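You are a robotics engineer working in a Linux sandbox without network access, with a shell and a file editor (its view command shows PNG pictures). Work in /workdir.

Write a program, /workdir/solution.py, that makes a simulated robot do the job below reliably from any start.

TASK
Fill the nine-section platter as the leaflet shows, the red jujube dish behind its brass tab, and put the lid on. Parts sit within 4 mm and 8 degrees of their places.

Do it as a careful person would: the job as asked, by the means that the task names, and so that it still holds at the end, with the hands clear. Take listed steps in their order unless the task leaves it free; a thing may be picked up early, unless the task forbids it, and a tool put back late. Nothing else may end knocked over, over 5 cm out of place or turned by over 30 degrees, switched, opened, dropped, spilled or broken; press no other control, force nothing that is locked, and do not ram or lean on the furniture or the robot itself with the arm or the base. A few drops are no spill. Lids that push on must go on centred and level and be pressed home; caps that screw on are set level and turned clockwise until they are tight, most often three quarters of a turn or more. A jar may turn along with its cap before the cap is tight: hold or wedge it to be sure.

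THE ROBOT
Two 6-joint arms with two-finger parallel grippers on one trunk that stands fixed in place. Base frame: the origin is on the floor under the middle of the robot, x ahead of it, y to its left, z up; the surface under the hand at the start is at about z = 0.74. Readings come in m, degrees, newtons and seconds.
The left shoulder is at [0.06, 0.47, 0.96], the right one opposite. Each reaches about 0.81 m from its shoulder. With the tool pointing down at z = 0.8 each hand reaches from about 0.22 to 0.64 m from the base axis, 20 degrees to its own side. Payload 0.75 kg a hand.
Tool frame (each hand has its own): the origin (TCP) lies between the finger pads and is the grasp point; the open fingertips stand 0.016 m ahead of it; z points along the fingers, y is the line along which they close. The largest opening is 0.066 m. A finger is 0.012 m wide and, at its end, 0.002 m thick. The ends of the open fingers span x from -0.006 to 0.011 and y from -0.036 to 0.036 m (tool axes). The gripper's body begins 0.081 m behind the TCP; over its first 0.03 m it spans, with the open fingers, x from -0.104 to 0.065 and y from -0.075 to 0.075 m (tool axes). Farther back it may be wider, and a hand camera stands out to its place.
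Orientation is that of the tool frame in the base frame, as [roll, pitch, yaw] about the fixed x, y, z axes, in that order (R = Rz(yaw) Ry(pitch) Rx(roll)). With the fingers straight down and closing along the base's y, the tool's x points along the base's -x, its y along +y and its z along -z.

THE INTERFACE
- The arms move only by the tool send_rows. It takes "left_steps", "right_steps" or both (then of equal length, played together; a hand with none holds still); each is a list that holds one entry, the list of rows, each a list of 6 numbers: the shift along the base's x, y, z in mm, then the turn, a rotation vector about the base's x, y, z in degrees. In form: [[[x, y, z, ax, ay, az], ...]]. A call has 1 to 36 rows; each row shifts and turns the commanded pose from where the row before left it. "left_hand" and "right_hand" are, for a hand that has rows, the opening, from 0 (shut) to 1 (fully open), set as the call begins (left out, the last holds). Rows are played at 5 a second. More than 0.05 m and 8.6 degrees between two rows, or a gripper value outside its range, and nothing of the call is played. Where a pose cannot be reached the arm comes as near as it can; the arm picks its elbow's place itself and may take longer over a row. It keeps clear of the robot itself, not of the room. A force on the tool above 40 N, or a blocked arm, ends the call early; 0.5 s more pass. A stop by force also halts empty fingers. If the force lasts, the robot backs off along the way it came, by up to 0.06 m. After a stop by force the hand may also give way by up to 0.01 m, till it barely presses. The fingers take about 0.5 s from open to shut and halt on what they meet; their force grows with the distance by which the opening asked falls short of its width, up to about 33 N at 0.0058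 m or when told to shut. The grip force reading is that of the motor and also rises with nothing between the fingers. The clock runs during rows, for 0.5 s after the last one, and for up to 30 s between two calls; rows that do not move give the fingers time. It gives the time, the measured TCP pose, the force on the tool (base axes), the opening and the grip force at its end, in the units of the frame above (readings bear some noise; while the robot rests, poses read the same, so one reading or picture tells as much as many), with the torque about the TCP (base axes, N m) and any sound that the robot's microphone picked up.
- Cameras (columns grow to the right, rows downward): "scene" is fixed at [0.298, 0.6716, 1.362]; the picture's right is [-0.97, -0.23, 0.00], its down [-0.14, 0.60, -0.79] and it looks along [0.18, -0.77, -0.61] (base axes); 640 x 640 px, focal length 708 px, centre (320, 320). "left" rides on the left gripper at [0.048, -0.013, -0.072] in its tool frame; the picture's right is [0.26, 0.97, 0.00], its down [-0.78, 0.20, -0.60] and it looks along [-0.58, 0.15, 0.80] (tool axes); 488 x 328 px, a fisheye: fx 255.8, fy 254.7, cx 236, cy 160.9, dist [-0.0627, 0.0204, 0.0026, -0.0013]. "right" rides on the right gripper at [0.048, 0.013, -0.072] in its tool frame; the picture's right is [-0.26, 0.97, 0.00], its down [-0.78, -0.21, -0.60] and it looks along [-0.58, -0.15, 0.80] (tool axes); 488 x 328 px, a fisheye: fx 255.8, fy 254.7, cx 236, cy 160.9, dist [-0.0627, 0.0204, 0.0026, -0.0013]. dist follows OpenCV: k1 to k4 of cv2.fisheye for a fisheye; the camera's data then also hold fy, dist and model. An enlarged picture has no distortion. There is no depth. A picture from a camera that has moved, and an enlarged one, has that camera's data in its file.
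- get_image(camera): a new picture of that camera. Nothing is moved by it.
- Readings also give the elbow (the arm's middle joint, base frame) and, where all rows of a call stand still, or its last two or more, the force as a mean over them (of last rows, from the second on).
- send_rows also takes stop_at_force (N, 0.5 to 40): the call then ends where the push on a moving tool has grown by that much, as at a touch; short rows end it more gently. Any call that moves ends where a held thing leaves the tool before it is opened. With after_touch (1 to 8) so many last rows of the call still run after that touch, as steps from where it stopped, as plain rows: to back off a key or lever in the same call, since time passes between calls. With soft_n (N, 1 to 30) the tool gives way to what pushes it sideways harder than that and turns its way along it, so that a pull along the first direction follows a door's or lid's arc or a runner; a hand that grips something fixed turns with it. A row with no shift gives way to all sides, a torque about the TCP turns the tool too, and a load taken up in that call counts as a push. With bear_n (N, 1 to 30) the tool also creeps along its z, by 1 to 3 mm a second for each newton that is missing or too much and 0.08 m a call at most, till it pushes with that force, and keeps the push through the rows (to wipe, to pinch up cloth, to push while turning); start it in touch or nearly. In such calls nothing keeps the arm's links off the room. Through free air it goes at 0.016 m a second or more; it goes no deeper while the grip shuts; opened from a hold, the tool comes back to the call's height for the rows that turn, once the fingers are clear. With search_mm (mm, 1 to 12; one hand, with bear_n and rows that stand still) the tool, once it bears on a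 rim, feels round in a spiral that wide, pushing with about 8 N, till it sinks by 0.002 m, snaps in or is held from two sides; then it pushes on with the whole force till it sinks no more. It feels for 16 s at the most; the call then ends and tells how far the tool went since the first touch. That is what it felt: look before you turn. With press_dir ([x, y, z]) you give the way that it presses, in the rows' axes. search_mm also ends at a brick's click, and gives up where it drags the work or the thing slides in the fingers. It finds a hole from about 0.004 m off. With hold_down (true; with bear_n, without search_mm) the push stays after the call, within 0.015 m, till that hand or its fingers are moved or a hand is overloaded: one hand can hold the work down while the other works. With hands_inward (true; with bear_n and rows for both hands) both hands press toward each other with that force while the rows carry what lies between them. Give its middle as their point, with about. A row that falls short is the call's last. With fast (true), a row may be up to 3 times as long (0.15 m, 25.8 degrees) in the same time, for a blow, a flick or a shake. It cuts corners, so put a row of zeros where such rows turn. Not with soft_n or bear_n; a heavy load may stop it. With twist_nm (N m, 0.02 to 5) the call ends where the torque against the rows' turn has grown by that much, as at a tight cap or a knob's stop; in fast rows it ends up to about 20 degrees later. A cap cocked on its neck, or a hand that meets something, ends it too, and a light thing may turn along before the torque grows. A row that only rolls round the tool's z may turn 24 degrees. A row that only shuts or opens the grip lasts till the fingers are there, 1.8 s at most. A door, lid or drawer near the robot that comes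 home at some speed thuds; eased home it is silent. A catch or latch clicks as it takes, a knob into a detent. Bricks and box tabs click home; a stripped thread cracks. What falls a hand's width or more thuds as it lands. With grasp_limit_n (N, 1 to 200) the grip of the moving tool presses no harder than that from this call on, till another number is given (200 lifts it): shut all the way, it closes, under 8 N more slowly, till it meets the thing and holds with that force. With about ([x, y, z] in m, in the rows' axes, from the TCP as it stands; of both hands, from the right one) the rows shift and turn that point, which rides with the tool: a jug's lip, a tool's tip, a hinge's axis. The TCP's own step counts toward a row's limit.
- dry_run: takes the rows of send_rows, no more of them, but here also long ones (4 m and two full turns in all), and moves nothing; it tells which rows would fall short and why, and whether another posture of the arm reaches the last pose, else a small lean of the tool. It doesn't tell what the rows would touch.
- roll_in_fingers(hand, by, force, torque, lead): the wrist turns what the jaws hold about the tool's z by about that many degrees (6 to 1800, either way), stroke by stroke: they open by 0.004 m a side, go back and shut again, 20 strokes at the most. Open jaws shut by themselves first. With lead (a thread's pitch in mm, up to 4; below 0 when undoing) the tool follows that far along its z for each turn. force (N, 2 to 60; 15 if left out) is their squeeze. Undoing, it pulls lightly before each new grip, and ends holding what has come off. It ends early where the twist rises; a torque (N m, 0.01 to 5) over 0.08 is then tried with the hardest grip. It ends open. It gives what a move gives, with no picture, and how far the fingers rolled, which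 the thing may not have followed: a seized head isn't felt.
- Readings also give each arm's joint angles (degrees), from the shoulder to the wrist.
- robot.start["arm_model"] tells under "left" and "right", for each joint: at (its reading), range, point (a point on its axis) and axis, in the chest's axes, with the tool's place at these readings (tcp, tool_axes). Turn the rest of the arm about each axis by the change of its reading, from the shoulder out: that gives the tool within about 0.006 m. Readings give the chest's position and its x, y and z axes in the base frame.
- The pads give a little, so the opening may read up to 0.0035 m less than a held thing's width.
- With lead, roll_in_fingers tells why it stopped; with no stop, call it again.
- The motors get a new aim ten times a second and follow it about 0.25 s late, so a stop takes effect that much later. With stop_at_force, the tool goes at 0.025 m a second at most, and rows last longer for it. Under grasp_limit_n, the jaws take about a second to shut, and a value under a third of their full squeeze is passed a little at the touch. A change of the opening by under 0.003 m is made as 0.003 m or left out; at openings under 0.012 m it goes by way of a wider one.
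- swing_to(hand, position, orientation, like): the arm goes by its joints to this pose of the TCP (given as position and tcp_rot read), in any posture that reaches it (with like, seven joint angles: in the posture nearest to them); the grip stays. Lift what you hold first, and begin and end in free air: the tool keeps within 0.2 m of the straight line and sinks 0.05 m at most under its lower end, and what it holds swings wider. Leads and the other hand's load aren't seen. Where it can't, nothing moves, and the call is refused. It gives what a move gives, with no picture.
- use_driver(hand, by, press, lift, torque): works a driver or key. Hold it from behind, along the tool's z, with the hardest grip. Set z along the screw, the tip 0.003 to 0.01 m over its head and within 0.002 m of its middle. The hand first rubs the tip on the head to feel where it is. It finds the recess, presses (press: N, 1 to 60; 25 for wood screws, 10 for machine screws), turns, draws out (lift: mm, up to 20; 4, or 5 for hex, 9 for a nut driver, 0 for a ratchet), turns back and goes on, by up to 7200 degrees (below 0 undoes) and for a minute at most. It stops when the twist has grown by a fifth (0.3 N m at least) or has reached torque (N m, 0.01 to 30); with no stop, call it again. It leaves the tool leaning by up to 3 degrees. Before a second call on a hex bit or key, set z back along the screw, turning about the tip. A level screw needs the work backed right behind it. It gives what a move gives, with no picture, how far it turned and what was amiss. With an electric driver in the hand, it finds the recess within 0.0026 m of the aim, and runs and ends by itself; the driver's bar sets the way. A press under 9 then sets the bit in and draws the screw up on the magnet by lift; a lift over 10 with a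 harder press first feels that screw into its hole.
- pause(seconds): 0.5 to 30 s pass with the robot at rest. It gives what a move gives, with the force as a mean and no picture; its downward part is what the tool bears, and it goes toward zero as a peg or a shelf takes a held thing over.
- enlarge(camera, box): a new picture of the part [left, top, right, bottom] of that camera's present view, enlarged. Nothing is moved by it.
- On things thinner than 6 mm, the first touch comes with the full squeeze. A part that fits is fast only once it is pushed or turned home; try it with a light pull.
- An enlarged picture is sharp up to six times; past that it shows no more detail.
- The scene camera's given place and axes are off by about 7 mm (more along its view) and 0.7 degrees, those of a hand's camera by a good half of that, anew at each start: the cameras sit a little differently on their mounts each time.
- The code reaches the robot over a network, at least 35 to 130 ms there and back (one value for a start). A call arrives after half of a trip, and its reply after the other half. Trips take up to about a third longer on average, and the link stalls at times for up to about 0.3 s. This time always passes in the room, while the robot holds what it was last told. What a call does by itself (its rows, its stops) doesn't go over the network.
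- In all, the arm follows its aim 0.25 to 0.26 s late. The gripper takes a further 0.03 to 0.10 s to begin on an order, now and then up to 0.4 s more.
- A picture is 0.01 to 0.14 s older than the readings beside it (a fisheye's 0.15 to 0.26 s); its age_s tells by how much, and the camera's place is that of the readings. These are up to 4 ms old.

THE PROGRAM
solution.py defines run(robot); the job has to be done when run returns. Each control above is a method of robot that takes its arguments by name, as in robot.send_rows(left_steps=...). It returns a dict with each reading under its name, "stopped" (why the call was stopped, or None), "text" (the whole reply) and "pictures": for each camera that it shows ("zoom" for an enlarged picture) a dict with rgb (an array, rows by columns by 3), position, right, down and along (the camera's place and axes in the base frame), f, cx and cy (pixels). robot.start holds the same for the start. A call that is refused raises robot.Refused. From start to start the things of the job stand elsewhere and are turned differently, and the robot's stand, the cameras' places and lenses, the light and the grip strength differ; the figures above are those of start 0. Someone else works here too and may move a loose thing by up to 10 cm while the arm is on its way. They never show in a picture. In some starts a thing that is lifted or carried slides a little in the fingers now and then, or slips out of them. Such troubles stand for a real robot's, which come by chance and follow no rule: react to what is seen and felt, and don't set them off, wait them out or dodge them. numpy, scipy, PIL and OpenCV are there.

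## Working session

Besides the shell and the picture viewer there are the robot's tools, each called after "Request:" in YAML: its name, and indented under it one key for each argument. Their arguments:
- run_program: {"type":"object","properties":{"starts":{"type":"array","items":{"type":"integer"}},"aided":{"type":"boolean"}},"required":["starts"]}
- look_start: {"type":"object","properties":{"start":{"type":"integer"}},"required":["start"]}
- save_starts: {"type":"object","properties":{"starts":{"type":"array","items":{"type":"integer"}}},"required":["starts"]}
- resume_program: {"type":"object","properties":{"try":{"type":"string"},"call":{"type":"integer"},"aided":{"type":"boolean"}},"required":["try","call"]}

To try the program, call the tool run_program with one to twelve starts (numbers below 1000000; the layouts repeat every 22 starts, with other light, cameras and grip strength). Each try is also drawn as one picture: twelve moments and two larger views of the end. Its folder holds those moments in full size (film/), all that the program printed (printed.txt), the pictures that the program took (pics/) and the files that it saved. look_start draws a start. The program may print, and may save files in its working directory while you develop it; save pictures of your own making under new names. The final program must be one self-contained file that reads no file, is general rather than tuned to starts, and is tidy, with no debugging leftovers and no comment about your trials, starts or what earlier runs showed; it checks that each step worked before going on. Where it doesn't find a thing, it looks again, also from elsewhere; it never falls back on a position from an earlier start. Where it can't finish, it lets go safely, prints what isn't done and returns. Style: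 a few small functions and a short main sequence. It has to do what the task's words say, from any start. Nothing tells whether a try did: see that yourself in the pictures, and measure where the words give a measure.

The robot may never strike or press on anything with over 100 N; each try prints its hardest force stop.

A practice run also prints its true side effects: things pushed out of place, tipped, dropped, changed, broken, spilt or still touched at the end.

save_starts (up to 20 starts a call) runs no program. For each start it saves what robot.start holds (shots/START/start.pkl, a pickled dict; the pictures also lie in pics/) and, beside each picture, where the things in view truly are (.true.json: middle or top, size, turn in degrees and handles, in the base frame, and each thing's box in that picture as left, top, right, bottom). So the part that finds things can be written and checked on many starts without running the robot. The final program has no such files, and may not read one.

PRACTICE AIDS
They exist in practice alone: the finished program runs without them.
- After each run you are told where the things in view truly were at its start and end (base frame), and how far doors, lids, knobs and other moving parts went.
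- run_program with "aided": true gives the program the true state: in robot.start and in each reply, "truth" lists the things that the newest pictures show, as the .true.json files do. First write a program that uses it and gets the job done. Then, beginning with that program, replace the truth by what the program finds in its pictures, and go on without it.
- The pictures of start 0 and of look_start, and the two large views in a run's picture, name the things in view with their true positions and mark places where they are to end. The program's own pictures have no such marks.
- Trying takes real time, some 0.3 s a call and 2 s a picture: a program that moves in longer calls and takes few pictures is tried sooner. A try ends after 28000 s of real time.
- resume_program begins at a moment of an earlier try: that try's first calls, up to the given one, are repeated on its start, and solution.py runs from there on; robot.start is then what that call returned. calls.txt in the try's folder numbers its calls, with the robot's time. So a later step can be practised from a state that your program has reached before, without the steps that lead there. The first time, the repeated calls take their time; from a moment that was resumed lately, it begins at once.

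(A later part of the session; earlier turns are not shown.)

```bash
cd /workdir/dev; cat build.sh; ./build.sh final; wc /workdir/solution.py; sed -n 1,330p /workdir/solution.py
```

```text
#!/bin/bash
cd /workdir/dev; cat p1_base.py p2_arm.py p3_view.py p4_scene.py p5_job.py > core.py
if [ "$1" = final ]; then cp core.py ../solution.py; else cat core.py dbg.py > ../solution.py; fi
cd ..; python -c "import solution"
 1025  6070 50099 /workdir/solution.py
"""Fills the nine-section platter as its leaflet shows and puts the lid on.

The hand cameras find the parts by fitting edge models to their pictures, and the same fits
calibrate the arms. The platter is drawn within reach of both hands, filled, covered and slid back.
Lengths are in mm. Poses are 4 x 4 matrices; a small change of pose is a shift and a rotation vector.
"""
from collections import namedtuple
from contextlib import suppress

import cv2
import numpy as np
from numpy.linalg import inv, norm
from scipy.optimize import linear_sum_assignment
from scipy.spatial import ConvexHull
from scipy.spatial.transform import Rotation

TABLE, TRAY, FLOOR, SHOULDER = 740.0, 747.0, 8.8, 22.2
# The leaflet's wedge dishes, anticlockwise from the tab: log red/green, log blue/green, log brightness.
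WEDGES = {
    "jujube": (0.92, -0.13, -1.0), "pine nut": (0.07, -0.28, -0.3), "pumpkin seed": (-0.23, -0.62, -0.7),
    "persimmon": (0.55, -0.66, -0.6), "black bean": (0.03, -0.02, -1.3), "ginkgo": (0.11, -0.98, -0.3),
    "sweet potato": (0.36, 0.44, -0.6), "chestnut": (0.42, -0.38, -1.2)}
COLOURS = {**WEDGES, "rice sweet": (0.25, 0.02, -0.1)}
STEPS = ("persimmon", "pumpkin seed", "pine nut", "jujube",
         "chestnut", "sweet potato", "ginkgo", "black bean", "rice sweet")


class Trouble(Exception):
    """A step did not work out."""


# ---------------------------------------------------------------- geometry

def pose(at=(0, 0, 0), yaw=0.0, pitch=0.0):
    return frame(Rotation.from_euler("ZY", [yaw, pitch], degrees=True).as_matrix(), at)


def frame(axes, at):
    result = np.tile(np.eye(4), np.shape(axes)[:-2] + (1, 1))
    result[..., :3, :3], result[..., :3, 3] = axes, at
    return result


def nudged(start, change):
    return frame(Rotation.from_rotvec(change[3:]).as_matrix() @ start[:3, :3], start[:3, 3] + change[:3])


def difference(end, start):
    return np.r_[end[:3, 3] - start[:3, 3], Rotation.from_matrix(end[:3, :3] @ start[:3, :3].T).as_rotvec()]


def misfit(goal, tool):
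    """How far the tool is off its goal, with little weight on the height."""
    return norm(difference(goal, tool) * [1, 1, 0.4, 25, 25, 35])


def raised(start, height):
    return pose((0, 0, height)) @ start


def carried(by, points):
    return points @ np.swapaxes(by[..., :3, :3], -1, -2) + by[..., None, :3, 3]


def levelled(at, height):
    """The pose stood upright, with the point at this height on its axis left where it is."""
    return pose(at[:3, 3] + height * (at[:3, 2] - [0, 0, 1]), np.degrees(np.arctan2(at[1, 0], at[0, 0])))


def tipped(at, height, tilts):
    """The pose tilted in all directions about the point at this height on its axis."""
    return [at @ pose((0, 0, height), way, tilt) @ pose((0, 0, -height), -way)
            for tilt in tilts for way in range(0, 360, 60 if tilt < 20 else 45)]


def spread(across, up, tilt, turn):
    return np.r_[across, across, up, np.radians([tilt, tilt, turn])]


def grid(*axes):
    return np.stack(np.meshgrid(*axes, indexing="ij"), -1).reshape(-1, len(axes))


def span(limit, step):
    return np.linspace(-limit, limit, 2 * int(np.ceil(limit / step)) + 1)


# ---------------------------------------------------------------- the parts

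def polygon(apothem, z, sides=8):
    angles = (np.arange(sides) + 0.5) * 2 * np.pi / sides
    radius = apothem / np.cos(np.pi / sides)
    return np.c_[radius * np.cos(angles), radius * np.sin(angles), np.full(sides, z)]


def trapezium(inset, z):
    x, y = 29.4 - inset, 23.5 - inset / np.cos(np.pi / 8)
    flare = x * np.tan(np.pi / 8)
    return np.array([[x, -y - flare, z], [x, y + flare, z], [-x, y - flare, z], [-x, flare - y, z]])


def loops(*rings):
    return [edge for ring in rings for edge in zip(ring, np.roll(ring, -1, 0))]


def solid(*rings):
    return np.unique(ConvexHull(np.vstack(rings)).equations.round(6), axis=0)


class Shape:
    """Edges and convex solids of a part. Its origin is the middle of its foot; x points outward."""

    def __init__(self, edges, solids, symmetry, rests_at, filling=None):
        self.edges, self.solids, self.symmetry, self.rests_at = np.array(edges), solids, symmetry, rests_at
        radii, heights = norm(self.edges[..., :2], axis=-1), self.edges[..., 2]
        self.radius, self.height, self.filling = radii.max(), heights.max(), filling
        self.cylinders = {heights[radii > self.radius / 3].max(): self.radius}
        self.cylinders.setdefault(self.height, self.radius / 3)

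    def joined(self, part, at):
        """This shape with a part fixed to it."""
        solids = self.solids + [planes @ inv(at) for planes in part.solids]
        return Shape(np.vstack([self.edges, carried(at, part.edges)]), solids, 1, self.rests_at)


def dish_shape(outline, height, symmetry):
    foot, rim = outline(0, 4.6), outline(0, height)
    filling = np.vstack([(rim + share * (np.roll(rim, 1, 0) - rim)) * [scale, scale, 1]
                         for share, scale in grid(np.arange(0, 1, 0.1), np.linspace(0.2, 0.95, 8))])
    edges = loops(foot, rim, outline(2.2, height)) + list(zip(foot, rim))
    return Shape(edges, [solid(foot, rim)], symmetry, TRAY, filling)


def platter_shape():
    outside = [polygon(104, 0), polygon(104, SHOULDER)]
    lip = [polygon(97.8, SHOULDER), polygon(97.8, 30.5), polygon(95.4, 34), polygon(94.5, 34), polygon(94.3, FLOOR)]
    middle = [polygon(apothem, z) for apothem in (30.1, 32.5) for z in (FLOOR, 18.6)]
    tab = np.array([[104, -21.6, 14.5], [120, -21.6, 14.5], [120, 21.6, 14.5], [104, 21.6, 14.5]])
    edges = loops(*outside, *lip, *middle, tab) + list(zip(*outside))
    solids = [solid(polygon(104, 0), polygon(104, FLOOR)), solid(tab, tab - [0, 0, 2.5])]
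    for k in range(8):
        rib = [carried(pose(yaw=22.5 + 45 * k), grid([35.2, 102], [-1.3, 1.3], [z])) for z in (FLOOR, 18.6)]
        edges += [ring[[side, side + 2]] for ring in rib for side in (0, 1)]
        solids += [solid(*rib)] + [solid(*[ring[[k - 1, k]] for ring in wall])
                                   for wall in (lip, middle, outside + [lip[0], lip[-1]])]
    return Shape(edges, solids, 8, TABLE)


def lid_shape():
    rings = [polygon(104, 0), polygon(104, 45.7), polygon(96.9, 53)]
    knob = polygon(13.7, 78, 16)
    return Shape(loops(*rings, knob) + list(zip(*rings[:2])), [solid(*rings), solid(knob, knob - [0, 0, 12])], 8, TABLE)


WEDGE = dish_shape(trapezium, 40, 1)
RICE = dish_shape(lambda inset, z: polygon(29 - inset, z), 56, 8)
PLATTER, LID = platter_shape(), lid_shape()
FINGER = np.array([[9.7, -1, 13.3], [0.25, -1, 13.3], [9.7, 0.9, 13.3], [15, 12.1, -12.7], [-12.4, 2.3, -22.7],
                   [20, 20, -30], [21, 33, -43], [-19, 4, -50], [-19, 4, -70], [19, 40, -60], [-19, 40, -70]])
GRIPPER = np.vstack([grid([62], [-30, 0, 30], [-63]), grid([-25, 25], [-75, -40, 40, 75], [-81]),
                     grid([-65, -104], [-45, 0, 45], [-81]), grid([-135], [-45, 0, 45], [-120]),
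                     grid([-17, 20], [-53, 53], [-30]), grid([-19, 21], [-66, 66], [-43]), grid([-19, 19], [-73, 73], [-60])])
FINGERTIPS = grid([5], [-36, 36], [13])


def fingers(opening):
    return [(FINGER + [0, opening / 2, 0]) * [1, side, 1] for side in (1, -1)]


def clearance(points, obstacles):
    """The least distance of each set of points from the table, the robot's stand and the obstacles."""
    x, y, z = np.moveaxis(points, -1, 0)
    gaps = [z - TABLE, np.maximum(x - 187, z - 841)]
    for thing in obstacles:
        off_axis, above = np.hypot(x - thing.pose[0, 3], y - thing.pose[1, 3]), z - thing.pose[2, 3]
        gaps += [np.maximum(off_axis - radius, above - height) for height, radius in thing.shape.cylinders.items()]
    return np.min(gaps, (0, -1))


class Thing:
    """A part on the table. Its pose is None while it is not known where it is."""

    def __init__(self, shape, name):
        self.shape, self.name, self.colours = shape, name, []
        self.pose = self.last_pose = None

    def lose(self):
        self.pose, self.last_pose, self.colours = None, self.pose, []

    def correct(self, change):
        if self.pose is not None:
            self.pose = nudged(self.pose, change)


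# ---------------------------------------------------------------- an arm

# Degrees by which each joint trails its command, with the wrist 250 mm and 550 mm from the shoulder.
FRICTION = ((0.1, 0.13), (0.8, 1.35), (0.5, 0.25), (0.3, 0.12), (0.4, 0.15), (0.05, 0.12))


class Arm:
    """Moves in true poses: it allows for the joints' friction and for the errors of their readings."""

    def __init__(self, robot, side):
        self.robot, self.side, self.sign = robot, side, 1 if side == "left" else -1
        model = robot.start["arm_model"][side]
        points = 1000 * (np.array(model["point"] + [model["tcp"]]) + robot.start["chest position"])[[1, 3, 5, 7]]
        self.shoulder, self.links = points[0], norm(np.diff(points, axis=0), axis=1)
        self.offsets, self.drift = np.zeros(6), np.zeros(6)
        self.mount = self.lens = self.held = self.grip = self.taken_at = None
        self.failures = []
        self.read(robot.start)
        self.aim, self.rest, self.slack = self.joints, self.joints, np.zeros(6)

    def read(self, reply):
        turn = Rotation.from_euler("xyz", reply[self.side + "_tcp_rot"], degrees=True)
        self.joints = self.inverse(frame(turn.as_matrix(), 1000 * np.array(reply[self.side + "_position"])))
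        self.opening = 1000 * reply[self.side + "_grip_width"]

    def forward(self, joints):
        waist, upper, elbow = np.moveaxis(joints[..., :3], -1, 0)
        links = [Rotation.from_euler("ZY", np.stack([waist, slope + np.pi / 2], -1)) for slope in (upper, upper + elbow)]
        links.append(links[1] * Rotation.from_euler("ZYZ", joints[..., 3:]))
        at = self.shoulder + sum(link.apply([0, 0, length]) for link, length in zip(links, self.links))
        return frame(links[2].as_matrix(), at)

    def inverse(self, tools):
        upper, fore, hand = self.links
        wrist = tools[..., :3, 3] - hand * tools[..., :3, 2] - self.shoulder
        reach = np.minimum(norm(wrist, axis=-1), upper + fore - 2)
        waist = np.arctan2(wrist[..., 1], wrist[..., 0])
        elbow = np.arccos((reach ** 2 - upper ** 2 - fore ** 2) / (2 * upper * fore))
        slope = (-np.arctan2(wrist[..., 2], norm(wrist[..., :2], axis=-1))
                 - np.arctan2(fore * np.sin(elbow), upper + fore * np.cos(elbow)))
        forearm = Rotation.from_euler("ZY", np.stack([waist, slope + elbow + np.pi / 2], -1))
        turns = (forearm.inv() * Rotation.from_matrix(tools[..., :3, :3])).as_euler("ZYZ")
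        return np.concatenate([np.stack([waist, slope, elbow], -1), turns], -1)

    def tool(self, change=np.zeros(12)):
        return nudged(self.forward(self.joints + self.offsets + change[:6]), self.drift + change[6:])

    def camera(self, change=np.zeros(12)):
        return self.tool(change) @ self.lens

    def correct(self, change):
        self.offsets, self.drift = self.offsets + change[:6], self.drift + change[6:]

    def strain(self, tools, obstacles):
        """How awkward each tool pose is; infinite beyond reach or where the gripper would touch something."""
        flat = tools.reshape(-1, 4, 4)
        _, _, elbow, forearm, wrist, roll = np.degrees(self.inverse(flat) - self.offsets).T
        margins = np.c_[(elbow - 28) / 20, (wrist - 15) / 20, (118 - wrist) / 10,
                        (130 - abs(forearm)) / 40, (168 - abs(roll)) / 25]
        within = margins.min(1) > 0
        body = (clearance(carried(flat[within], GRIPPER), obstacles) - 8) / 20
        tips = clearance(carried(flat[within], FINGERTIPS), obstacles) / 8
        lean = np.degrees(np.arccos(np.clip(-flat[within, 2, 2], -1, 1)))
        lacking = np.maximum(1 - np.c_[margins[within], body, tips.clip(0)], 0)
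        cost = np.full(len(flat), np.inf)
        cost[within] = np.where(body > 0, 2 * (lacking ** 2).sum(1) + (lean / 25) ** 2, np.inf)
        for failure in self.failures:
            cost += 8 * np.exp(-(((flat - failure)[:, :3] / [0.4, 0.4, 0.4, 40]) ** 2).sum((1, 2)))
        return cost.reshape(tools.shape[:-2])

    def friction(self, joints):
        reach = self.links[0] * np.cos(joints[1]) + self.links[1] * np.cos(joints[1] + joints[2])
        return np.radians([np.interp(reach, (250, 550), ends) for ends in FRICTION])

    def line(self, start, goal, pace):
        """Joint angles that take the fingers straight to the goal, about pace mm apart."""
        end = self.inverse(nudged(goal, -self.drift)) - self.offsets
        a, b = self.forward(np.array([start, end]))[:, :3, 3]
        count = int(max(norm(b - a), 4 * np.degrees(abs(end - start).max())) / pace) + 1
        share = np.linspace(0, 1, count + 1)[1:, None]
        tools = self.forward(start + (end - start) * share)
        tools[:, :3, 3] = a + (b - a) * share
        return list(self.inverse(tools))

    def move(self, *goals, pace=24):
        path, rows = [self.rest, self.rest], []
        for goal in goals:
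            path += self.line(path[-1], goal, pace)
        for before, now, after in zip(path, path[1:], path[2:] + path[-1:]):
            slack = np.clip(self.slack + (after - now) / np.radians(0.03), -1, 1)
            aim = self.aim + now - before + self.friction(now) * slack - self.friction(before) * self.slack
            row = difference(self.forward(aim), self.forward(self.aim)) * np.repeat([1, 180 / np.pi], 3)
            parts = int(max(norm(row[:3]) / 48, norm(row[3:]) / 8.4)) + 1
            rows += [(row / parts).tolist()] * parts
            self.aim, self.slack = aim, slack
        if self.send(rows + [[0] * 6] * 2):
            trust = 0.6 if np.ptp(path, axis=0).max() < np.radians(5) else 1  # a short move's miss is partly scatter
            self.rest = path[-1] + trust * (self.joints - path[-1])

    def settle(self, goal, within):
        for _ in range(5):
            before = misfit(goal, self.tool())
            if before < within:
                return
            self.move(goal, pace=6)
            if misfit(goal, self.tool()) > max(0.7 * before, 7):
                self.fail(goal, "does not get there")

    def fail(self, tool, how):
        """Gives up on a tool pose, and makes later plans shun it."""
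        self.failures.append(tool)
        raise Trouble(f"the {self.side} hand {how}")

    def travel(self, goal, height):
        """Goes up to the height, across, and down to the goal."""
        self.move(*[raised(end, max(height - end[2, 3], 0)) for end in (self.tool(), goal)], goal)

    def hand(self, opening):
        self.send([[0] * 6] * 5, **{self.side + "_hand": opening})

    def send(self, rows, **options):
        """Plays the rows; gives whether the arm could follow them all."""
        for first in range(0, len(rows), 36):
            try:
                reply = self.robot.send_rows(**{self.side + "_steps": [rows[first:first + 36]]}, **options)
                self.read(reply)
            except self.robot.Refused as refusal:
                reply = {"stopped": f"refused, {refusal}"}
            if reply["stopped"] or "out of reach" in reply["text"]:
                self.aim, self.rest, self.slack = self.joints, self.joints, np.zeros(6)
                if reply["stopped"]:
                    raise Trouble(f"the {self.side} arm stopped: {reply['stopped']}")
                return False
        return True

    def picture(self):
```

```bash
sed -n 330,700p /workdir/solution.py
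```

```text
    def picture(self):
        """A picture from the hand's camera; the first also finds where the camera sits by the fingers."""
        picture = self.robot.enlarge(camera=self.side, box=[72, 0, 400, 328])["pictures"]["zoom"]
        axes = Rotation.from_matrix(np.c_[picture["right"], picture["down"], picture["along"]]).as_matrix()
        told = frame(axes, 1000 * np.array(picture["position"]))
        view = View(picture)
        if self.mount is None:
            self.mount = inv(self.forward(self.joints)) @ told
            self.lens = view.place_by_fingers(self.mount, self.opening)
        view.hide_fingers(self.lens, self.opening)
        return view


# ---------------------------------------------------------------- a picture

# share: how much of the edges in view was found; change: that of the camera's and of the part's pose.
Fit = namedtuple("Fit", "score share change information")


def hidden(points, eye, bodies):
    """Which points lie behind one of the bodies, given as (shape, pose)."""
    result = np.zeros(len(points), bool)
    for shape, at in bodies:
        starts = carried(inv(at), points)
        rays = carried(inv(at), eye[None]) - starts
        for planes in shape.solids:
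            slope = rays @ planes[:, :3].T + 1e-9
            cross = -(starts @ planes[:, :3].T + planes[:, 3] + 0.3) / slope
            result |= np.where(slope < 0, cross, 0).max(1).clip(0) < np.where(slope > 0, cross, 1).min(1).clip(max=1)
    return result


class View:
    """A picture and the ways to compare it with edge models. camera is set by whoever knows the pose."""

    def __init__(self, picture):
        rgb = picture["rgb"].astype(np.float32)
        self.f, self.centre, self.size = picture["f"], np.array([picture["cx"], picture["cy"]]) - 0.5, len(rgb)
        self.image = cv2.GaussianBlur(rgb, (0, 0), 0.6)
        self.gain = 1 / (cv2.GaussianBlur(rgb.mean(2), (0, 0), 8) + 15)
        self.free = np.pad(np.ones((self.size - 34, self.size - 8), np.float32), ((4, 30), (4, 4)))
        self.camera = self.lines = None

    def local(self, points):
        return (points - self.camera[:3, 3]) @ self.camera[:3, :3]

    def pixels(self, points):
        local = self.local(points)
        return self.centre + self.f * local[..., :2] / np.maximum(local[..., 2:], 1)

    @staticmethod
    def sample(image, pixels):
        at = pixels.clip(-9999, 9999).astype(np.float32).reshape(len(pixels), -1, 2)
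        return cv2.remap(image, at, None, cv2.INTER_LINEAR).reshape(pixels.shape[:-1] + image.shape[2:])

    def hide_fingers(self, lens, opening):
        self.camera = lens
        for finger in fingers(opening):
            outline = cv2.convexHull(self.pixels(finger).astype(np.int32))
            cv2.fillConvexPoly(self.free, outline, 0)
            cv2.polylines(self.free, [outline], True, 0, 10)
        self.lines = self.line_maps()

    def line_maps(self, count=12):
        """For each direction, how much the picture shows an edge of that direction near each pixel."""
        across, down = (cv2.Sobel(self.image, cv2.CV_32F, *order) / 8 for order in ((1, 0), (0, 1)))
        y, x = np.mgrid[-6:7, -6:7]
        maps = []
        for angle in np.arange(count) * np.pi / count:
            cos, sin = float(np.cos(angle)), float(np.sin(angle))
            kernel = np.exp(-0.5 * ((x * cos + y * sin) / 0.6) ** 2 - 0.5 * ((y * cos - x * sin) / 3) ** 2)
            maps.append(norm(cv2.filter2D(across * cos + down * sin, -1, kernel / kernel.sum()), axis=2) * self.gain)
        maps = np.maximum(maps - np.roll(maps, count // 2, 0), 0)
        maps = [cv2.GaussianBlur(cv2.dilate(m / (m + 0.06), np.ones((3, 3))), (0, 0), 2) for m in maps]
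        return np.array([(m - 0.7 * cv2.GaussianBlur(m, (0, 0), 12)) * self.free for m in maps])

    def directions(self, starts, ends):
        """Which line map each stretch between two points belongs to."""
        along = self.pixels(ends) - self.pixels(starts)
        return np.round(np.arctan2(along[:, 0], -along[:, 1]) * len(self.lines) / np.pi).astype(int) % len(self.lines)

    def discount(self, bodies):
        """Takes these bodies' edges out of the line maps, so that no search mistakes them for a part's."""
        points, runs = self.pieces(np.vstack([carried(at, shape.edges) for shape, at in bodies]), bodies)
        ends = np.stack([points - runs / 2, points + runs / 2], 1)[self.shows(points)]
        for stretch, way in zip(self.pixels(ends).astype(np.int32), self.directions(ends[:, 0], ends[:, 1])):
            for lines in (self.lines[(way + near) % len(self.lines)] for near in (-1, 0, 1)):
                cv2.polylines(lines, [stretch], False, 0, 6)

    def pieces(self, edges, bodies=(), length=10):
        """Middles and vectors of short pieces of the edges that no body hides."""
        counts = (norm(np.diff(self.pixels(edges), axis=1)[:, 0], axis=1) / length).clip(1, 25).astype(int)
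        which = np.repeat(np.arange(len(edges)), counts)
        runs = (edges[which, 1] - edges[which, 0]) / counts[which, None]
        points = edges[which, 0] + runs * (np.concatenate([np.arange(n) for n in counts])[:, None] + 0.5)
        shown = ~hidden(points, self.camera[:3, 3], bodies)
        return points[shown], runs[shown]

    def shows(self, points):
        return self.sample(self.free, self.pixels(points)) > 0.99 if len(points) else np.zeros(0, bool)

    def contrast(self, points, runs, offsets):
        """Edge strength across each piece at the offsets, and the offset per change of its position."""
        along = self.pixels(points + runs / 2) - self.pixels(points - runs / 2)
        normals = along[:, ::-1] * [-1, 1] / (norm(along, axis=1, keepdims=True) + 1e-9)
        at = self.pixels(points)[:, None] + normals[:, None] * offsets[:, None]
        colours = np.mean([self.sample(self.image, at + share * along[:, None]) for share in span(0.4, 0.2)], 0)
        colours = cv2.sepFilter2D(colours, -1, cv2.getGaussianKernel(9, 0.4 / (offsets[1] - offsets[0])), np.ones(1))
        strength = norm(np.gradient(colours, offsets, axis=1), axis=2) * self.sample(self.gain * self.free, at)
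        local = self.local(points)
        slopes = np.c_[normals, -(normals * local[:, :2]).sum(1) / local[:, 2]] * self.f / local[:, 2:]
        return strength, slopes @ self.camera[:3, :3].T

    def place_by_fingers(self, mount, opening):
        """The camera's pose in the tool frame at which the fingers' edges fit the picture."""
        self.camera = mount.copy()
        edges = np.vstack([finger[[[0, 1], [2, 3], [1, 4]]] for finger in fingers(opening)])
        for limit, step in ((16, 1.5), (4, 0.5), (1.5, 0.15)):
            strength, slopes = self.contrast(*self.pieces(edges, length=6), span(70, 0.5))
            strength = cv2.sepFilter2D(strength.clip(max=0.2), -1, cv2.getGaussianKernel(21, 3 * step), np.ones(1))
            shifts = grid(*[span(limit, step)] * 3)
            columns = np.round(140 - 2 * shifts @ slopes.T).clip(0, 280).astype(int)
            self.camera[:3, 3] += shifts[strength[np.arange(len(slopes)), columns].mean(1).argmax()]
        return self.camera

    def search(self, shape, guess, others, reach, turn):
        """The score and pose of the best match within reach mm and turn degrees of the guess."""
        points, runs = self.pieces(carried(guess, shape.edges), others + [(shape, guess)], 14)
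        step = 3 * norm(guess[:3, 3] + [0, 0, shape.height] - self.camera[:3, 3]) / self.f
        shifts = grid(span(reach, step), span(reach, step), [0])
        moved = (shifts @ self.camera[:3, :3]).astype(np.float32)
        best = (-np.inf, guess)
        for yaw in span(turn, np.degrees(step / shape.radius)) if len(points) else []:
            turned = nudged(guess, np.r_[0, 0, 0, 0, 0, np.radians(yaw)])
            a, b = carried(turned @ inv(guess), np.array([points, points + 0.1 * runs]))
            x, y, z = self.local(a).astype(np.float32).T[:, None] + moved.T[:, :, None]
            column, row = ((u * (self.f / np.maximum(z, 1)) + float(middle + 0.5)).clip(0, self.size - 1).astype(int)
                           for u, middle in zip((x, y), self.centre))
            scores = self.lines[self.directions(a, b), row, column].mean(1)
            if scores.max() > best[0]:
                best = (scores.max(), pose(shifts[scores.argmax()]) @ turned)
        return best

    def matches(self, shape, cells, tilts=()):
        """Poses near the cells at which the picture may show the shape, the likeliest first."""
        cells = cells[self.shows(cells + [0, 0, shape.height]) & (norm(self.local(cells), axis=1) < 450)]
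        turns = [pose(yaw=yaw) for yaw in range(0, 360 // shape.symmetry, 15)]
        turns += [tilted for turn in turns for tilted in tipped(turn, shape.height / 2, tilts)]
        found = [max((self.search(shape, pose(cell) @ turn, [], 32, 7.5) for turn in turns), key=lambda match: match[0])
                 for cell in cells]
        least = 0.18 if shape.filling is None else 0.3
        return [at for score, at in sorted(found, key=lambda match: -match[0])
                if score >= least and self.shows(carried(at, shape.edges[:, 0])).mean() >= 0.7]

    def weights(self, points, runs):
        """How much each piece counts; pieces that fall on the same stretch of the picture share it."""
        at = self.pixels(points) @ [1, 1j]
        along = (self.pixels(points + runs / 2) - self.pixels(points - runs / 2)) @ [1, 1j] + 1e-9
        apart = (at - at[:, None]) * abs(along[:, None]) / along[:, None]
        return abs(along) / 10 / (np.exp(-apart.real ** 2 / 50 - apart.imag ** 2 / 8) @ (abs(along) / 12.5)).clip(1)

    def fit(self, shape, believed, start, others, covariance, blurs=(5, 3, 2, 1.4, 1)):
        """Fits camera and part to the edges, going from the starting pose to ever finer scales."""
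        camera, prior = self.camera, inv(covariance)
        change = np.r_[np.zeros(6), difference(start, believed)]
        for blur in blurs:
            self.camera, at = nudged(camera, change[:6]), nudged(believed, change[6:])
            points, runs = self.pieces(carried(at, shape.edges), others + [(shape, at)])
            shown = self.shows(points)
            if shown.sum() < 15:
                self.camera = camera
                return Fit(-np.inf, 0, change, None)
            points, runs, offsets = points[shown], runs[shown], span(3 * blur + 2, 0.5 if blur > 2 else 0.25)
            strength, slopes = self.contrast(points, runs, offsets)
            peaks = strength * (strength >= np.roll(strength, 1, 1)) * (strength > np.roll(strength, -1, 1))
            peaks = 3 * peaks ** 2 / (peaks ** 2 + 0.05 ** 2) * np.sqrt(peaks / (peaks + 0.15))
            rates = np.c_[-slopes, np.cross(slopes, points - self.camera[:3, 3]), slopes, np.cross(points - at[:3, 3], slopes)]
            weights, step = self.weights(points, runs), np.zeros(12)
            for _ in range(8):
                pull = peaks * np.exp(-0.5 * ((offsets - (rates @ step)[:, None]) / blur) ** 2)
                support = pull.sum(1)
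                weighted = rates.T * weights * support / (support + 0.5) / (2 * blur ** 2)
                information = weighted @ rates
                step = np.linalg.solve(information + prior, weighted @ (pull @ offsets / (support + 1e-9)) - prior @ change)
            change = change + step
        self.camera = camera
        score = (weights @ np.log(support + 0.5) - change @ prior @ change) / 2
        return Fit(score, np.mean(support > 0.5), change, information)

    def best_fit(self, shape, believed, starts, others, covariance):
        """Takes the best of many starts, since one fit alone may mistake a dish's inner rim for its outer one."""
        fits = [self.fit(shape, believed, start, others, covariance, (5, 3, 2, 1.4, 1)[first:])
                for start in starts for first in (0, 2)]
        return max(fits, key=lambda fit: fit.score)

    def colours(self, shape, at):
        """A list with a dish's colour in the terms of WEDGES; empty unless most of the dish is in view."""
        points = carried(at, shape.filling) if shape.filling is not None else []
        shown = self.shows(points)
        if shown.sum() <= len(points) / 2:
            return []
        red, green, blue = self.sample(self.image, self.pixels(points[shown])).mean(0) + 1
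        return [np.log([red / green, blue / green, (red + green + blue) / np.percentile(self.image.sum(2), 80)])]


# ---------------------------------------------------------------- what is where

PROOF = 0.8  # the share of a part's edges that a picture has to show
STEADY = spread(0.1, 0.1, 0.03, 0.03)
OUTLOOKS = [(520, -60), (460, -330), (600, -330), (460, 210), (600, 210), (500, 60), (330, -100),
            (330, 200), (330, -400), (600, -150), (600, 380), (480, 400), (520, -500)]


def colour_gap(colour, name):
    """How unlike the named dish a colour is; glare and shade may make it paler or deeper."""
    wanted = np.array(COLOURS[name]) * np.linspace([0.6, 0.6, 1], [1.3, 1.3, 1], 8)
    return norm((colour - wanted) * [1, 1, 0.2], axis=1).min()


def facing_tab(view, platter, at):
    """Turns a platter's pose so that x points to the tab, which has a white flower behind it."""
    def brightness(turned):
        points = carried(turned, grid(span(12, 3) + 66, span(12, 3), [FLOOR]))
        points = points[view.shows(points)]
        return view.sample(view.image, view.pixels(points))[:, 1].mean() if len(points) else 0

    def likeness(turned):
        return turned[:3, 0] @ platter.last_pose[:3, 0]

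    return max((at @ pose(yaw=45 * k) for k in range(8)), key=brightness if platter.shape is PLATTER else likeness)


def park(arm):
    arm.travel(pose((300, 400 * arm.sign, 960), -20 * arm.sign, 180), 900)


class Scene:
    """The loose parts' poses and the arms' errors, estimated together by a Kalman filter."""

    def __init__(self, robot):
        self.arms = [Arm(robot, side) for side in ("right", "left")]
        self.platter, self.lid, self.home_x = Thing(PLATTER, "platter"), Thing(LID, "lid"), 0
        self.things = [self.platter, self.lid, Thing(RICE, "rice sweet")] + [Thing(WEDGE, name) for name in WEDGES]
        self.index = dict(zip(self.arms + self.things, np.split(np.arange(90), [12, *range(24, 90, 6)])))
        self.covariance, self.proof = np.zeros((90, 90)), PROOF
        for arm in self.arms:
            self.doubt(self.index[arm][:6], np.radians([1, 1.2, 1.8, 2, 2.5, 4]))

    def named(self, name):
        return next((thing for thing in self.things if thing.name == name), None)

    def known(self, but=None):
        return [thing for thing in self.things if thing.pose is not None and thing is not but]

    def missing(self):
        return [thing for thing in self.things if thing.pose is None]

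    def holder(self, thing):
        return next((arm for arm in self.arms if arm.held and arm.held is thing), None)

    def bodies(self, but=None):
        return [(thing.shape, thing.pose) for thing in self.known(but)]

    def doubt(self, index, deviations):
        self.covariance[index], self.covariance[:, index] = 0, 0
        self.covariance[index, index] = deviations ** 2

    def put(self, thing, at, deviations):
        thing.pose = at
        self.doubt(self.index[thing], deviations)

    def link(self, arm, thing):
        """How the camera's and the thing's pose follow from the estimated values."""
        link = np.zeros((12, 90))
        link[:6, self.index[arm]] = np.transpose([difference(arm.camera(d), arm.camera()) for d in 1e-4 * np.eye(12)]) / 1e-4
        link[6:, self.index[thing]] = np.eye(6)
        return link

    def confirm(self, arm, view, thing, start, share):
        """Fits the thing from the starting pose, and learns from the fit if the picture bears it out."""
        link = self.link(arm, thing)
        prior = link @ self.covariance @ link.T
        fit = view.best_fit(thing.shape, thing.pose, [start], self.bodies(thing), prior)
        if fit.share < share:
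            return False
        gain = self.covariance @ link.T @ inv(prior)
        self.covariance -= gain @ (prior - inv(inv(prior) + fit.information)) @ gain.T
        for part, index in self.index.items():
            part.correct(gain[index] @ fit.change)
        view.camera = arm.camera()
        thing.colours += view.colours(thing.shape, thing.pose)
        return True

    def track(self, arm, view, thing):
        """Looks for a known thing near where it should be."""
        corners = carried(thing.pose, thing.shape.edges[:, 0])
        if view.shows(corners).mean() < 0.25 or norm(view.local(corners), axis=1).min() > 380:
            return False
        lever = np.cross(np.eye(3), thing.pose[:3, 3] - view.camera[:3, 3])
        relative = (np.c_[-np.eye(6), np.eye(6)] + np.pad(-lever.T, ((0, 3), (3, 6)))) @ self.link(arm, thing)
        deviations = np.sqrt(np.diag(relative @ self.covariance @ relative.T))
        _, start = view.search(thing.shape, thing.pose, self.bodies(thing), min(3 * deviations[:2].max() + 3, 40),
                               min(3 * np.degrees(deviations[5]) + 1, 20))
        return self.confirm(arm, view, thing, start, self.proof)

    def examine(self, view, thing, expected):
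        """Fits a thing seen from near. It is as tilted as expected unless another tilt fits clearly better."""
        def best(starts, tilt):
            deviations = np.r_[STEADY, spread(6, 5, tilt, 4)]
            return view.best_fit(thing.shape, expected, starts, others, np.diag(deviations ** 2))

        others = self.bodies(thing)
        _, found = view.search(thing.shape, expected, others, 10, 8)
        firm = best([expected, found], 0.3)
        free = best([thing.pose, found] + tipped(found, thing.shape.height, (7, 15)), 12)
        fit = free if free.score > firm.score + 4 + 0.8 * np.degrees(norm(free.change[9:11])) else firm
        seen = bool(fit.share >= self.proof or fit.score >= 30 * self.proof)
        if seen:
            thing.pose = nudged(expected, fit.change[6:])
        return seen

    def look(self, arm, subject=None):
        """Takes a picture and brings the things in it up to date. Gives the view and the things seen."""
        arm.drift = np.zeros(6)
        self.doubt(self.index[arm][6:], spread(1.5, 2, 0.5, 0.3))
        for thing in self.known():
            self.covariance[self.index[thing], self.index[thing]] += spread(0.7, 0.1, 0.05, 0.5) ** 2
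        view = arm.picture()
        view.camera = arm.camera()
        holder = self.holder(subject)
        if holder:
            subject.pose = holder.tool() @ holder.grip
        seen = [thing for thing in self.known(subject if holder else None) if self.track(arm, view, thing)]
        if holder:
            seen += [subject] * self.examine(view, subject, holder.tool() @ holder.grip)
            holder.grip = inv(holder.tool()) @ subject.pose
        elif subject not in (None, self.platter):
            seen += [subject] * self.examine(view, subject, levelled(subject.pose, subject.shape.height))
        return view, seen

    def accept(self, arm, view, thing, at, deviations, names):
        """Takes a match for the missing thing if it fits closely and, for a dish, has one of the named colours."""
        colours = view.colours(thing.shape, at)
        if thing.name not in COLOURS or any(colour_gap(colour, name) < 0.15 for colour in colours for name in names):
            self.put(thing, facing_tab(view, thing, at) if thing is self.platter else at, deviations)
            if not self.confirm(arm, view, thing, thing.pose, self.proof + 0.12):
                thing.pose = None

    def discover(self, arm, view, shape):
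        """Searches the table for the missing things of this shape."""
        names = [thing.name for thing in self.things if thing.shape is shape]
        deviations = spread(30, 0.3, 0.1, 20) if shape.filling is None else spread(30, 4, 0.5, 20)
        for at in view.matches(shape, grid(np.arange(230, 720, 60), np.arange(-600, 601, 60), [shape.rests_at])):
            thing = next((thing for thing in self.missing() if thing.shape is shape), None)
            if thing and all(norm(other.pose[:2, 3] - at[:2, 3]) > other.shape.radius for other in self.known()):
                self.accept(arm, view, thing, at, deviations, names)

    def recover(self, arm, view, thing):
        """Searches around where a thing was lost: it may have landed tilted, or on top of others."""
        cells = grid(span(120, 60), span(120, 60), thing.shape.rests_at + np.array([2, 20, 42]))
        others, deviations = self.bodies(), spread(30, 10, 8, 20)
        covariance = np.diag(np.r_[STEADY, deviations] ** 2)
        view.discount(others)
        matches = view.matches(thing.shape, cells + thing.last_pose[:3, 3] * [1, 1, 0], (14, 27))
        for at in sorted(matches, key=lambda at: -view.best_fit(thing.shape, at, [at], others, covariance).score):
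            if thing.pose is None:
                self.accept(arm, view, thing, at, deviations, [thing.name])

    def name_wedges(self):
        """Names the wedge dishes by colour. If two claim one name, those seen only once are sought anew."""
        wedges = [thing for thing in self.things if thing.shape is WEDGE]
```

```bash
sed -n 700,1030p /workdir/solution.py
```

```text
        wedges = [thing for thing in self.things if thing.shape is WEDGE]
        names = [wedge.name for wedge in wedges]
        gaps = np.zeros((len(names), len(names)))
        for row, wedge in zip(gaps, wedges):
            row[:] = [colour_gap(np.median(wedge.colours, 0), name) for name in names] if wedge.colours else 0
        rows, columns = linear_sum_assignment(gaps)
        for wedge, column in zip(wedges, columns):
            wedge.name = names[column]
            if len(wedge.colours) == 1 and gaps[rows, columns].max() > 0.2:
                wedge.lose()

    def survey(self):
        """Looks over the table until every thing is found, first where a lost one was seen last."""
        places = [thing.last_pose[:2, 3] for thing in self.missing() if thing.last_pose is not None][:1]
        places += sorted(OUTLOOKS, key=lambda place: norm(np.subtract(place, (places + OUTLOOKS)[0])))
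        for x, y in places:
            if not self.missing():
                return
            arm = self.use(self.arms[int(y > 0)])
            arm.travel(pose((min(x, 600) - 65, y, 990), 0, 165), 900)
            view, _ = self.look(arm)
            for shape in dict.fromkeys(thing.shape for thing in self.missing()):
                if shape is self.platter.shape or self.platter.pose is not None:
                    self.discover(arm, view, shape)
            for thing in self.missing():
                if thing.last_pose is not None and self.platter.pose is not None:
                    self.recover(arm, view, thing)
            self.name_wedges()
        if self.missing():
            self.miss(self.missing()[0], "is nowhere to be seen")

    def miss(self, thing, how):
        """Gives up on seeing a thing. Its edges may be faint, so the next look asks for a little less."""
        self.proof -= 0.04
        raise Trouble(f"the {thing.name} {how}")

    def use(self, arm):
        """Gets the other arm out of this one's way."""
        for other in self.arms:
            if other is not arm and other.sign * other.tool()[1, 3] < 330:
                park(other)
        return arm

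    def seats(self, thing):
        """The poses on the platter in which the thing is in its place."""
        if thing.shape is WEDGE:
            return [pose(yaw=45 * list(WEDGES).index(thing.name)) @ pose((63.3, 0, FLOOR))]
        return [pose((0, 0, SHOULDER if thing is self.lid else FLOOR), 45 * k) for k in range(8)]

    def seating(self, thing):
        """The thing's nearest seat, and how it is off that seat."""
        at = inv(self.platter.pose) @ thing.pose
        return min(((seat, difference(at, seat)) for seat in self.seats(thing)), key=lambda pair: abs(pair[1][5]))

    def seated(self, thing):
        _, off = self.seating(thing)
        return norm(off[:2]) < 5 and abs(off[2]) + thing.shape.radius * norm(off[3:5]) < 6 and abs(off[5]) < 0.12

    def attach(self, thing):
        """Makes a seated thing a part of the platter."""
        seat, off = self.seating(thing)
        self.platter.shape = self.platter.shape.joined(thing.shape, nudged(seat, off * [0.6, 0.6, 0, 0, 0, 0.6]))
        self.things.remove(thing)


# ---------------------------------------------------------------- handling

WORK_X = 360
LEANS = (0, 10, -10, 17, -17, 24, -24, 30, 35, 40)


def grasps(shape, into_platter):
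    """Tool poses in a part's frame. They lean only about the line along which the fingers close."""
    if shape is WEDGE:
        holds = [(90, 0), (-90, 0)] + [(0, 2), (180, 2)] * (not into_platter)
    else:
        holds = [(turn, 0) for turn in range(0, 360, 45)]
    depth = 19 if shape is LID else 10 if into_platter else 18
    return np.array([pose((x, 0, shape.height - depth / 2), turn, 180 - lean) @ pose((-5, 0, depth / 2 - 13.3))
                     for turn, x in holds for lean in LEANS])


def by_flanks(thing, holds):
    """Whether each hold is by a wedge's tapering sides, from between which it can shoot out."""
    return (thing.shape is WEDGE) & (abs(holds[..., 1, 1]) > 0.7)


def room(scene, thing, places):
    """How much room the thing would have beside the others at each place."""
    return np.min([norm(places[..., :2] - other.pose[:2, 3], axis=-1) - other.shape.radius
                   for other in scene.known(thing)], 0) - thing.shape.radius


def open_way(scene, thing, ends):
    return room(scene, thing, np.linspace(thing.pose[:3, 3], ends[..., :3, 3], 20)).min(0) > 0


def free_spots(scene, thing):
    """Poses on the bare table at which a dish can be set down to be taken anew."""
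    places = grid([235, 255, 285, 315], np.arange(-300, 301, 30), [TABLE])
    return np.array([pose(place, yaw) for place in places[room(scene, thing, places) > 5]
                     for yaw in range(0, 360 // thing.shape.symmetry, 30)])


def plan(scene, thing):
    """The arm, the grasp, and either the seat or a spot on the table for the thing's next move."""
    others, seats = scene.known(thing), np.array(scene.seats(thing))
    fine, rough = grasps(thing.shape, True), grasps(thing.shape, False)
    spots = free_spots(scene, thing)
    seating = {arm: arm.strain(scene.platter.pose @ seats[:, None] @ fine, others) for arm in scene.arms}
    retaking = np.array([arm.strain(spots[:, None] @ fine, others) for arm in scene.arms])
    onward = (retaking + np.array([seating[arm].min(0, keepdims=True) for arm in scene.arms]).clip(max=18)).min((0, 2))
    detour = 4 + onward[:, None] + by_flanks(thing, rough) * np.where(open_way(scene, thing, spots), 3, 25)[:, None]
    options = []
    for arm in scene.arms:
        for holds, targets, later in ((fine, seats, seating[arm]),
                                      (rough, spots, arm.strain(spots[:, None] @ rough, others) + detour)):
            costs = arm.strain(thing.pose @ holds, others) + later
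            target, hold = np.unravel_index(costs.argmin(), costs.shape)
            options.append((costs.min(), arm, holds[hold], targets[target], targets is seats))
    cost, *best = min(options, key=lambda option: option[0])
    if np.isinf(cost):
        thing.lose()
        raise Trouble(f"no way to reach the {thing.name}")
    return best


def see(scene, arm, *things):
    """Makes sure by the arm's camera that the things are where they should be."""
    for _ in range(2):
        _, seen = scene.look(arm, things[0])
        unseen = [thing for thing in things if thing not in seen]
        if not unseen:
            return
    if not scene.holder(unseen[0]):
        unseen[0].lose()
    scene.miss(unseen[0], "is not where it should be")


def hover(arm, goal, height, within, watch):
    """Brings the hand to goal(height), looking and correcting until it is close enough."""
    for _ in range(4):
        arm.settle(goal(height), 0.8 * within)
        watch()
        if misfit(goal(height), arm.tool()) < within:
            return
    if misfit(goal(height), arm.tool()) > within + 2:
        arm.fail(goal(0), "does not get there")


def pick(scene, arm, thing, grasp):
    def goal(height):
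        return thing.pose @ raised(grasp, height)

    def watch():
        see(scene, arm, thing)

    depth = thing.shape.height - carried(grasp, FINGERTIPS)[:, 2].min()
    scene.use(arm).travel(goal(depth + 40), 880)
    hover(arm, goal, depth + 40, 12, watch)
    hover(arm, goal, depth + 7, 1.8, watch)
    arm.settle(goal(0), 1.5)
    if abs(difference(goal(0), arm.tool())[2]) > 2:
        arm.move(goal(0), pace=6)
    if misfit(goal(0), arm.tool()) < 3.5:
        arm.hand(0)
    if not 15 < arm.opening < 63:
        arm.fail(goal(0), f"missed the {thing.name}")
    arm.held, arm.grip, arm.taken_at = thing, inv(arm.tool()) @ thing.pose, thing.pose
    arm.move(raised(arm.tool(), 25), pace=8)
    if thing is not scene.lid:
        watch()


def carry(scene, arm, goal):
    """Carries the held thing above all others; one that is held by its flanks stays low where it can."""
    low = by_flanks(arm.held, arm.grip) and open_way(scene, arm.held, goal @ arm.grip)
    arm.travel(goal, (TRAY + 20 if low else 830) + arm.tool()[2, 3] - (arm.tool() @ arm.grip)[2, 3])


def release(scene, arm):
    thing, arm.held = arm.held, None
    scene.put(thing, levelled(arm.tool() @ arm.grip, thing.shape.height), spread(2, 3, 0.5, 3))
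    arm.hand(1)
    arm.move(raised(arm.tool(), 35), pace=8)


def set_down(scene, arm, at):
    goal = at @ inv(arm.grip)
    carry(scene, arm, raised(goal, 15))
    arm.settle(raised(goal, 15), 4)
    arm.move(raised(goal, -2), pace=4)
    release(scene, arm)


def seat(scene, arm, thing, target):
    """Lowers the held thing into its place. The lid blinds its hand's camera, so the other one watches."""
    def goal(height):
        return scene.platter.pose @ raised(target, height) @ inv(arm.grip)

    def watch():
        see(scene, eye, thing, scene.platter)

    eye = next(other for other in scene.arms if (other is arm) != (thing is scene.lid))
    carry(scene, arm, goal(50))
    if eye is not arm:
        eye.travel(pose(scene.platter.pose[:3, 3] + [0, 240 * eye.sign, 130], -90 * eye.sign, 145), 900)
    hover(arm, goal, 50, 2.5, watch)
    hover(arm, goal, 29, 1.6, watch)
    for _ in range(4):
        hover(arm, goal, 14, 1.4, watch)
        arm.move(goal(-2), pace=4)
        watch()
        if scene.seated(thing):
            release(scene, arm)
            return watch()
    arm.fail(goal(0), f"cannot seat the {thing.name}")


def plan_slide(scene, shift):
    """The arm, and the tool poses in the platter's frame by which two fingertips shift it."""
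    tips, play = ((76, 0, 19), -14) if shift[0] < 0 else ((128, 0, 50), 22)
    face = min((scene.platter.pose @ pose(yaw=45 * k) for k in range(8)), key=lambda at: at[0, 0])
    ways = np.array([[pose(share * (shift + [play, 0, 0])) @ face @ pose(tips, 180, 180 - lean) @ pose((-5, 0, -13.3))
                      for lean in range(5, 50, 5)] for share in (0, 0.3, 0.6, 0.85, 1)])
    arm = min(scene.arms, key=lambda arm: arm.strain(ways, []).min(1).sum())
    costs = arm.strain(ways, [])
    if np.isinf(costs.min(1)).any():
        raise Trouble("no way to slide the platter")
    return arm, inv(scene.platter.pose) @ ways[np.arange(len(ways)), costs.argmin(1)]


def slide(scene, x):
    """Draws the empty platter nearer by its wall, or pushes the covered one away."""
    platter = scene.platter
    shift = np.array([x - platter.pose[0, 3], 0, 0])
    arm, way = plan_slide(scene, shift)
    scene.use(arm).travel(raised(platter.pose @ way[0], 60), 880)
    see(scene, arm, platter)
    scene.home_x = scene.home_x or platter.pose[0, 3]
    arm.hand(0.65)
    arm.settle(raised(platter.pose @ way[0], 25), 4)
    arm.settle(platter.pose @ way[0], 3)
    for tool in platter.pose @ way[1:]:
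        arm.move(tool, pace=8)
    clear = pose(-15 * shift / norm(shift)) @ arm.tool()
    arm.move(clear, raised(clear, 70))
    arm.hand(1)
    scene.put(platter, pose(shift) @ platter.pose, spread(7, 0.3, 0.1, 4))
    see(scene, arm, platter)


# ---------------------------------------------------------------- the job
# Each step makes one move toward its end, and gives True once it finds that end reached.

def draw_near(scene):
    return scene.platter.pose[0, 3] < WORK_X + 25 or slide(scene, WORK_X)


def install(scene, name):
    thing = scene.named(name)
    if scene.seated(thing):
        scene.attach(thing)
        return True
    arm, grasp, target, in_platter = plan(scene, thing)
    pick(scene, arm, thing, grasp)
    if in_platter:
        seat(scene, arm, thing, target)
    else:
        set_down(scene, arm, target)
        see(scene, arm, thing)


def push_back(scene):
    return scene.platter.pose[0, 3] > scene.home_x - 25 or slide(scene, scene.home_x)


def let_go(scene):
    """Puts back what a hand still holds, and lifts the open hands clear."""
    for arm in scene.arms:
        with suppress(Trouble):
            if arm.held:
                arm.hand(0)
                if arm.opening > 15:
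                    set_down(scene, arm, arm.taken_at)
        if arm.held:
            arm.held.pose = arm.tool() @ arm.grip
            arm.held.lose()
            arm.held = None
        with suppress(Trouble):
            arm.hand(1)
            arm.move(raised(arm.tool(), max(880 - arm.tool()[2, 3], 0)), pace=12)


def persist(step, scene, *details):
    """Repeats a step until it is done, clearing up after each mishap."""
    scene.proof = PROOF
    for _ in range(12):
        try:
            scene.survey()
            if step(scene, *details):
                return
        except Trouble as trouble:
            let_go(scene)
            if scene.proof < 0.62:
                raise
            print(f"Trying again: {trouble}.")
    raise Trouble("too many tries")


def run(robot):
    scene = Scene(robot)
    try:
        for arm in scene.arms:
            arm.travel(pose((270, 300 * arm.sign, 860), -80 * arm.sign, 190), 860)
            arm.picture()
        persist(draw_near, scene)
        for name in STEPS + ("lid",):
            persist(install, scene, name)
        persist(push_back, scene)
    except Trouble as trouble:
        left = [thing.name for thing in scene.things if thing is not scene.platter]
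        print(f"Given up: {trouble}. Not in place: {', '.join(left) or 'the covered platter'}.")
    for arm in scene.arms:
        with suppress(Trouble):
            park(arm)
```

Request:
run_program:
  starts: [101]
  aided: false

```text
start 101: the program ran to its end; ended at 760 s after 325 calls; force stops 0; side effects: none; picture: runs/018_start101/film.png
truly, at the start (base frame, m): eight-sided platter middle [0.517, -0.04, 0.757], turned -88.0 degrees; jujube dish middle [0.525, 0.16, 0.767], turned -87.0 degrees; pine nut dish middle [0.499, -0.233, 0.767], turned -94.0 degrees; pumpkin seed dish middle [0.431, 0.27, 0.767], turned -88.0 degrees; persimmon dish middle [0.405, -0.233, 0.767], turned -87.0 degrees; black bean dish middle [0.634, 0.26, 0.767], turned -79.0 degrees; ginkgo dish middle [0.431, 0.16, 0.767], turned -88.0 degrees; sweet potato dish middle [0.593, -0.233, 0.767], turned -87.0 degrees; chestnut dish middle [0.525, 0.27, 0.767], turned -94.0 degrees; rice sweet dish middle [0.619, 0.16, 0.775], turned -88.0 degrees; platter lid middle [0.516, -0.427, 0.779], turned -88.0 degrees; wide dish tray middle [0.525, 0.215, 0.745], turned -90.0 degrees; slim dish tray middle [0.499, -0.233, 0.745], turned -90.0 degrees
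truly, at the end (base frame, m): eight-sided platter middle [0.524, -0.04, 0.757], turned -88.0 degrees; jujube dish middle [0.468, -0.043, 0.769], turned -87.0 degrees; pine nut dish middle [0.489, -0.086, 0.769], turned -43.0 degrees; pumpkin seed dish middle [0.533, -0.103, 0.769], turned 2.0 degrees; persimmon dish middle [0.577, -0.083, 0.769], turned 47.0 degrees; black bean dish middle [0.594, -0.038, 0.769], turned 92.0 degrees; ginkgo dish middle [0.575, 0.006, 0.769], turned 137.0 degrees; chestnut dish middle [0.485, 0.003, 0.769], turned -133.0 degrees; rice sweet dish middle [0.531, -0.04, 0.777], turned -133.0 degrees; platter lid middle [0.533, -0.04, 0.801], turned 92.0 degrees; slim dish tray middle [0.499, -0.233, 0.745], turned -90.0 degrees; wide dish tray middle [0.525, 0.215, 0.745], turned -90.0 degrees
```

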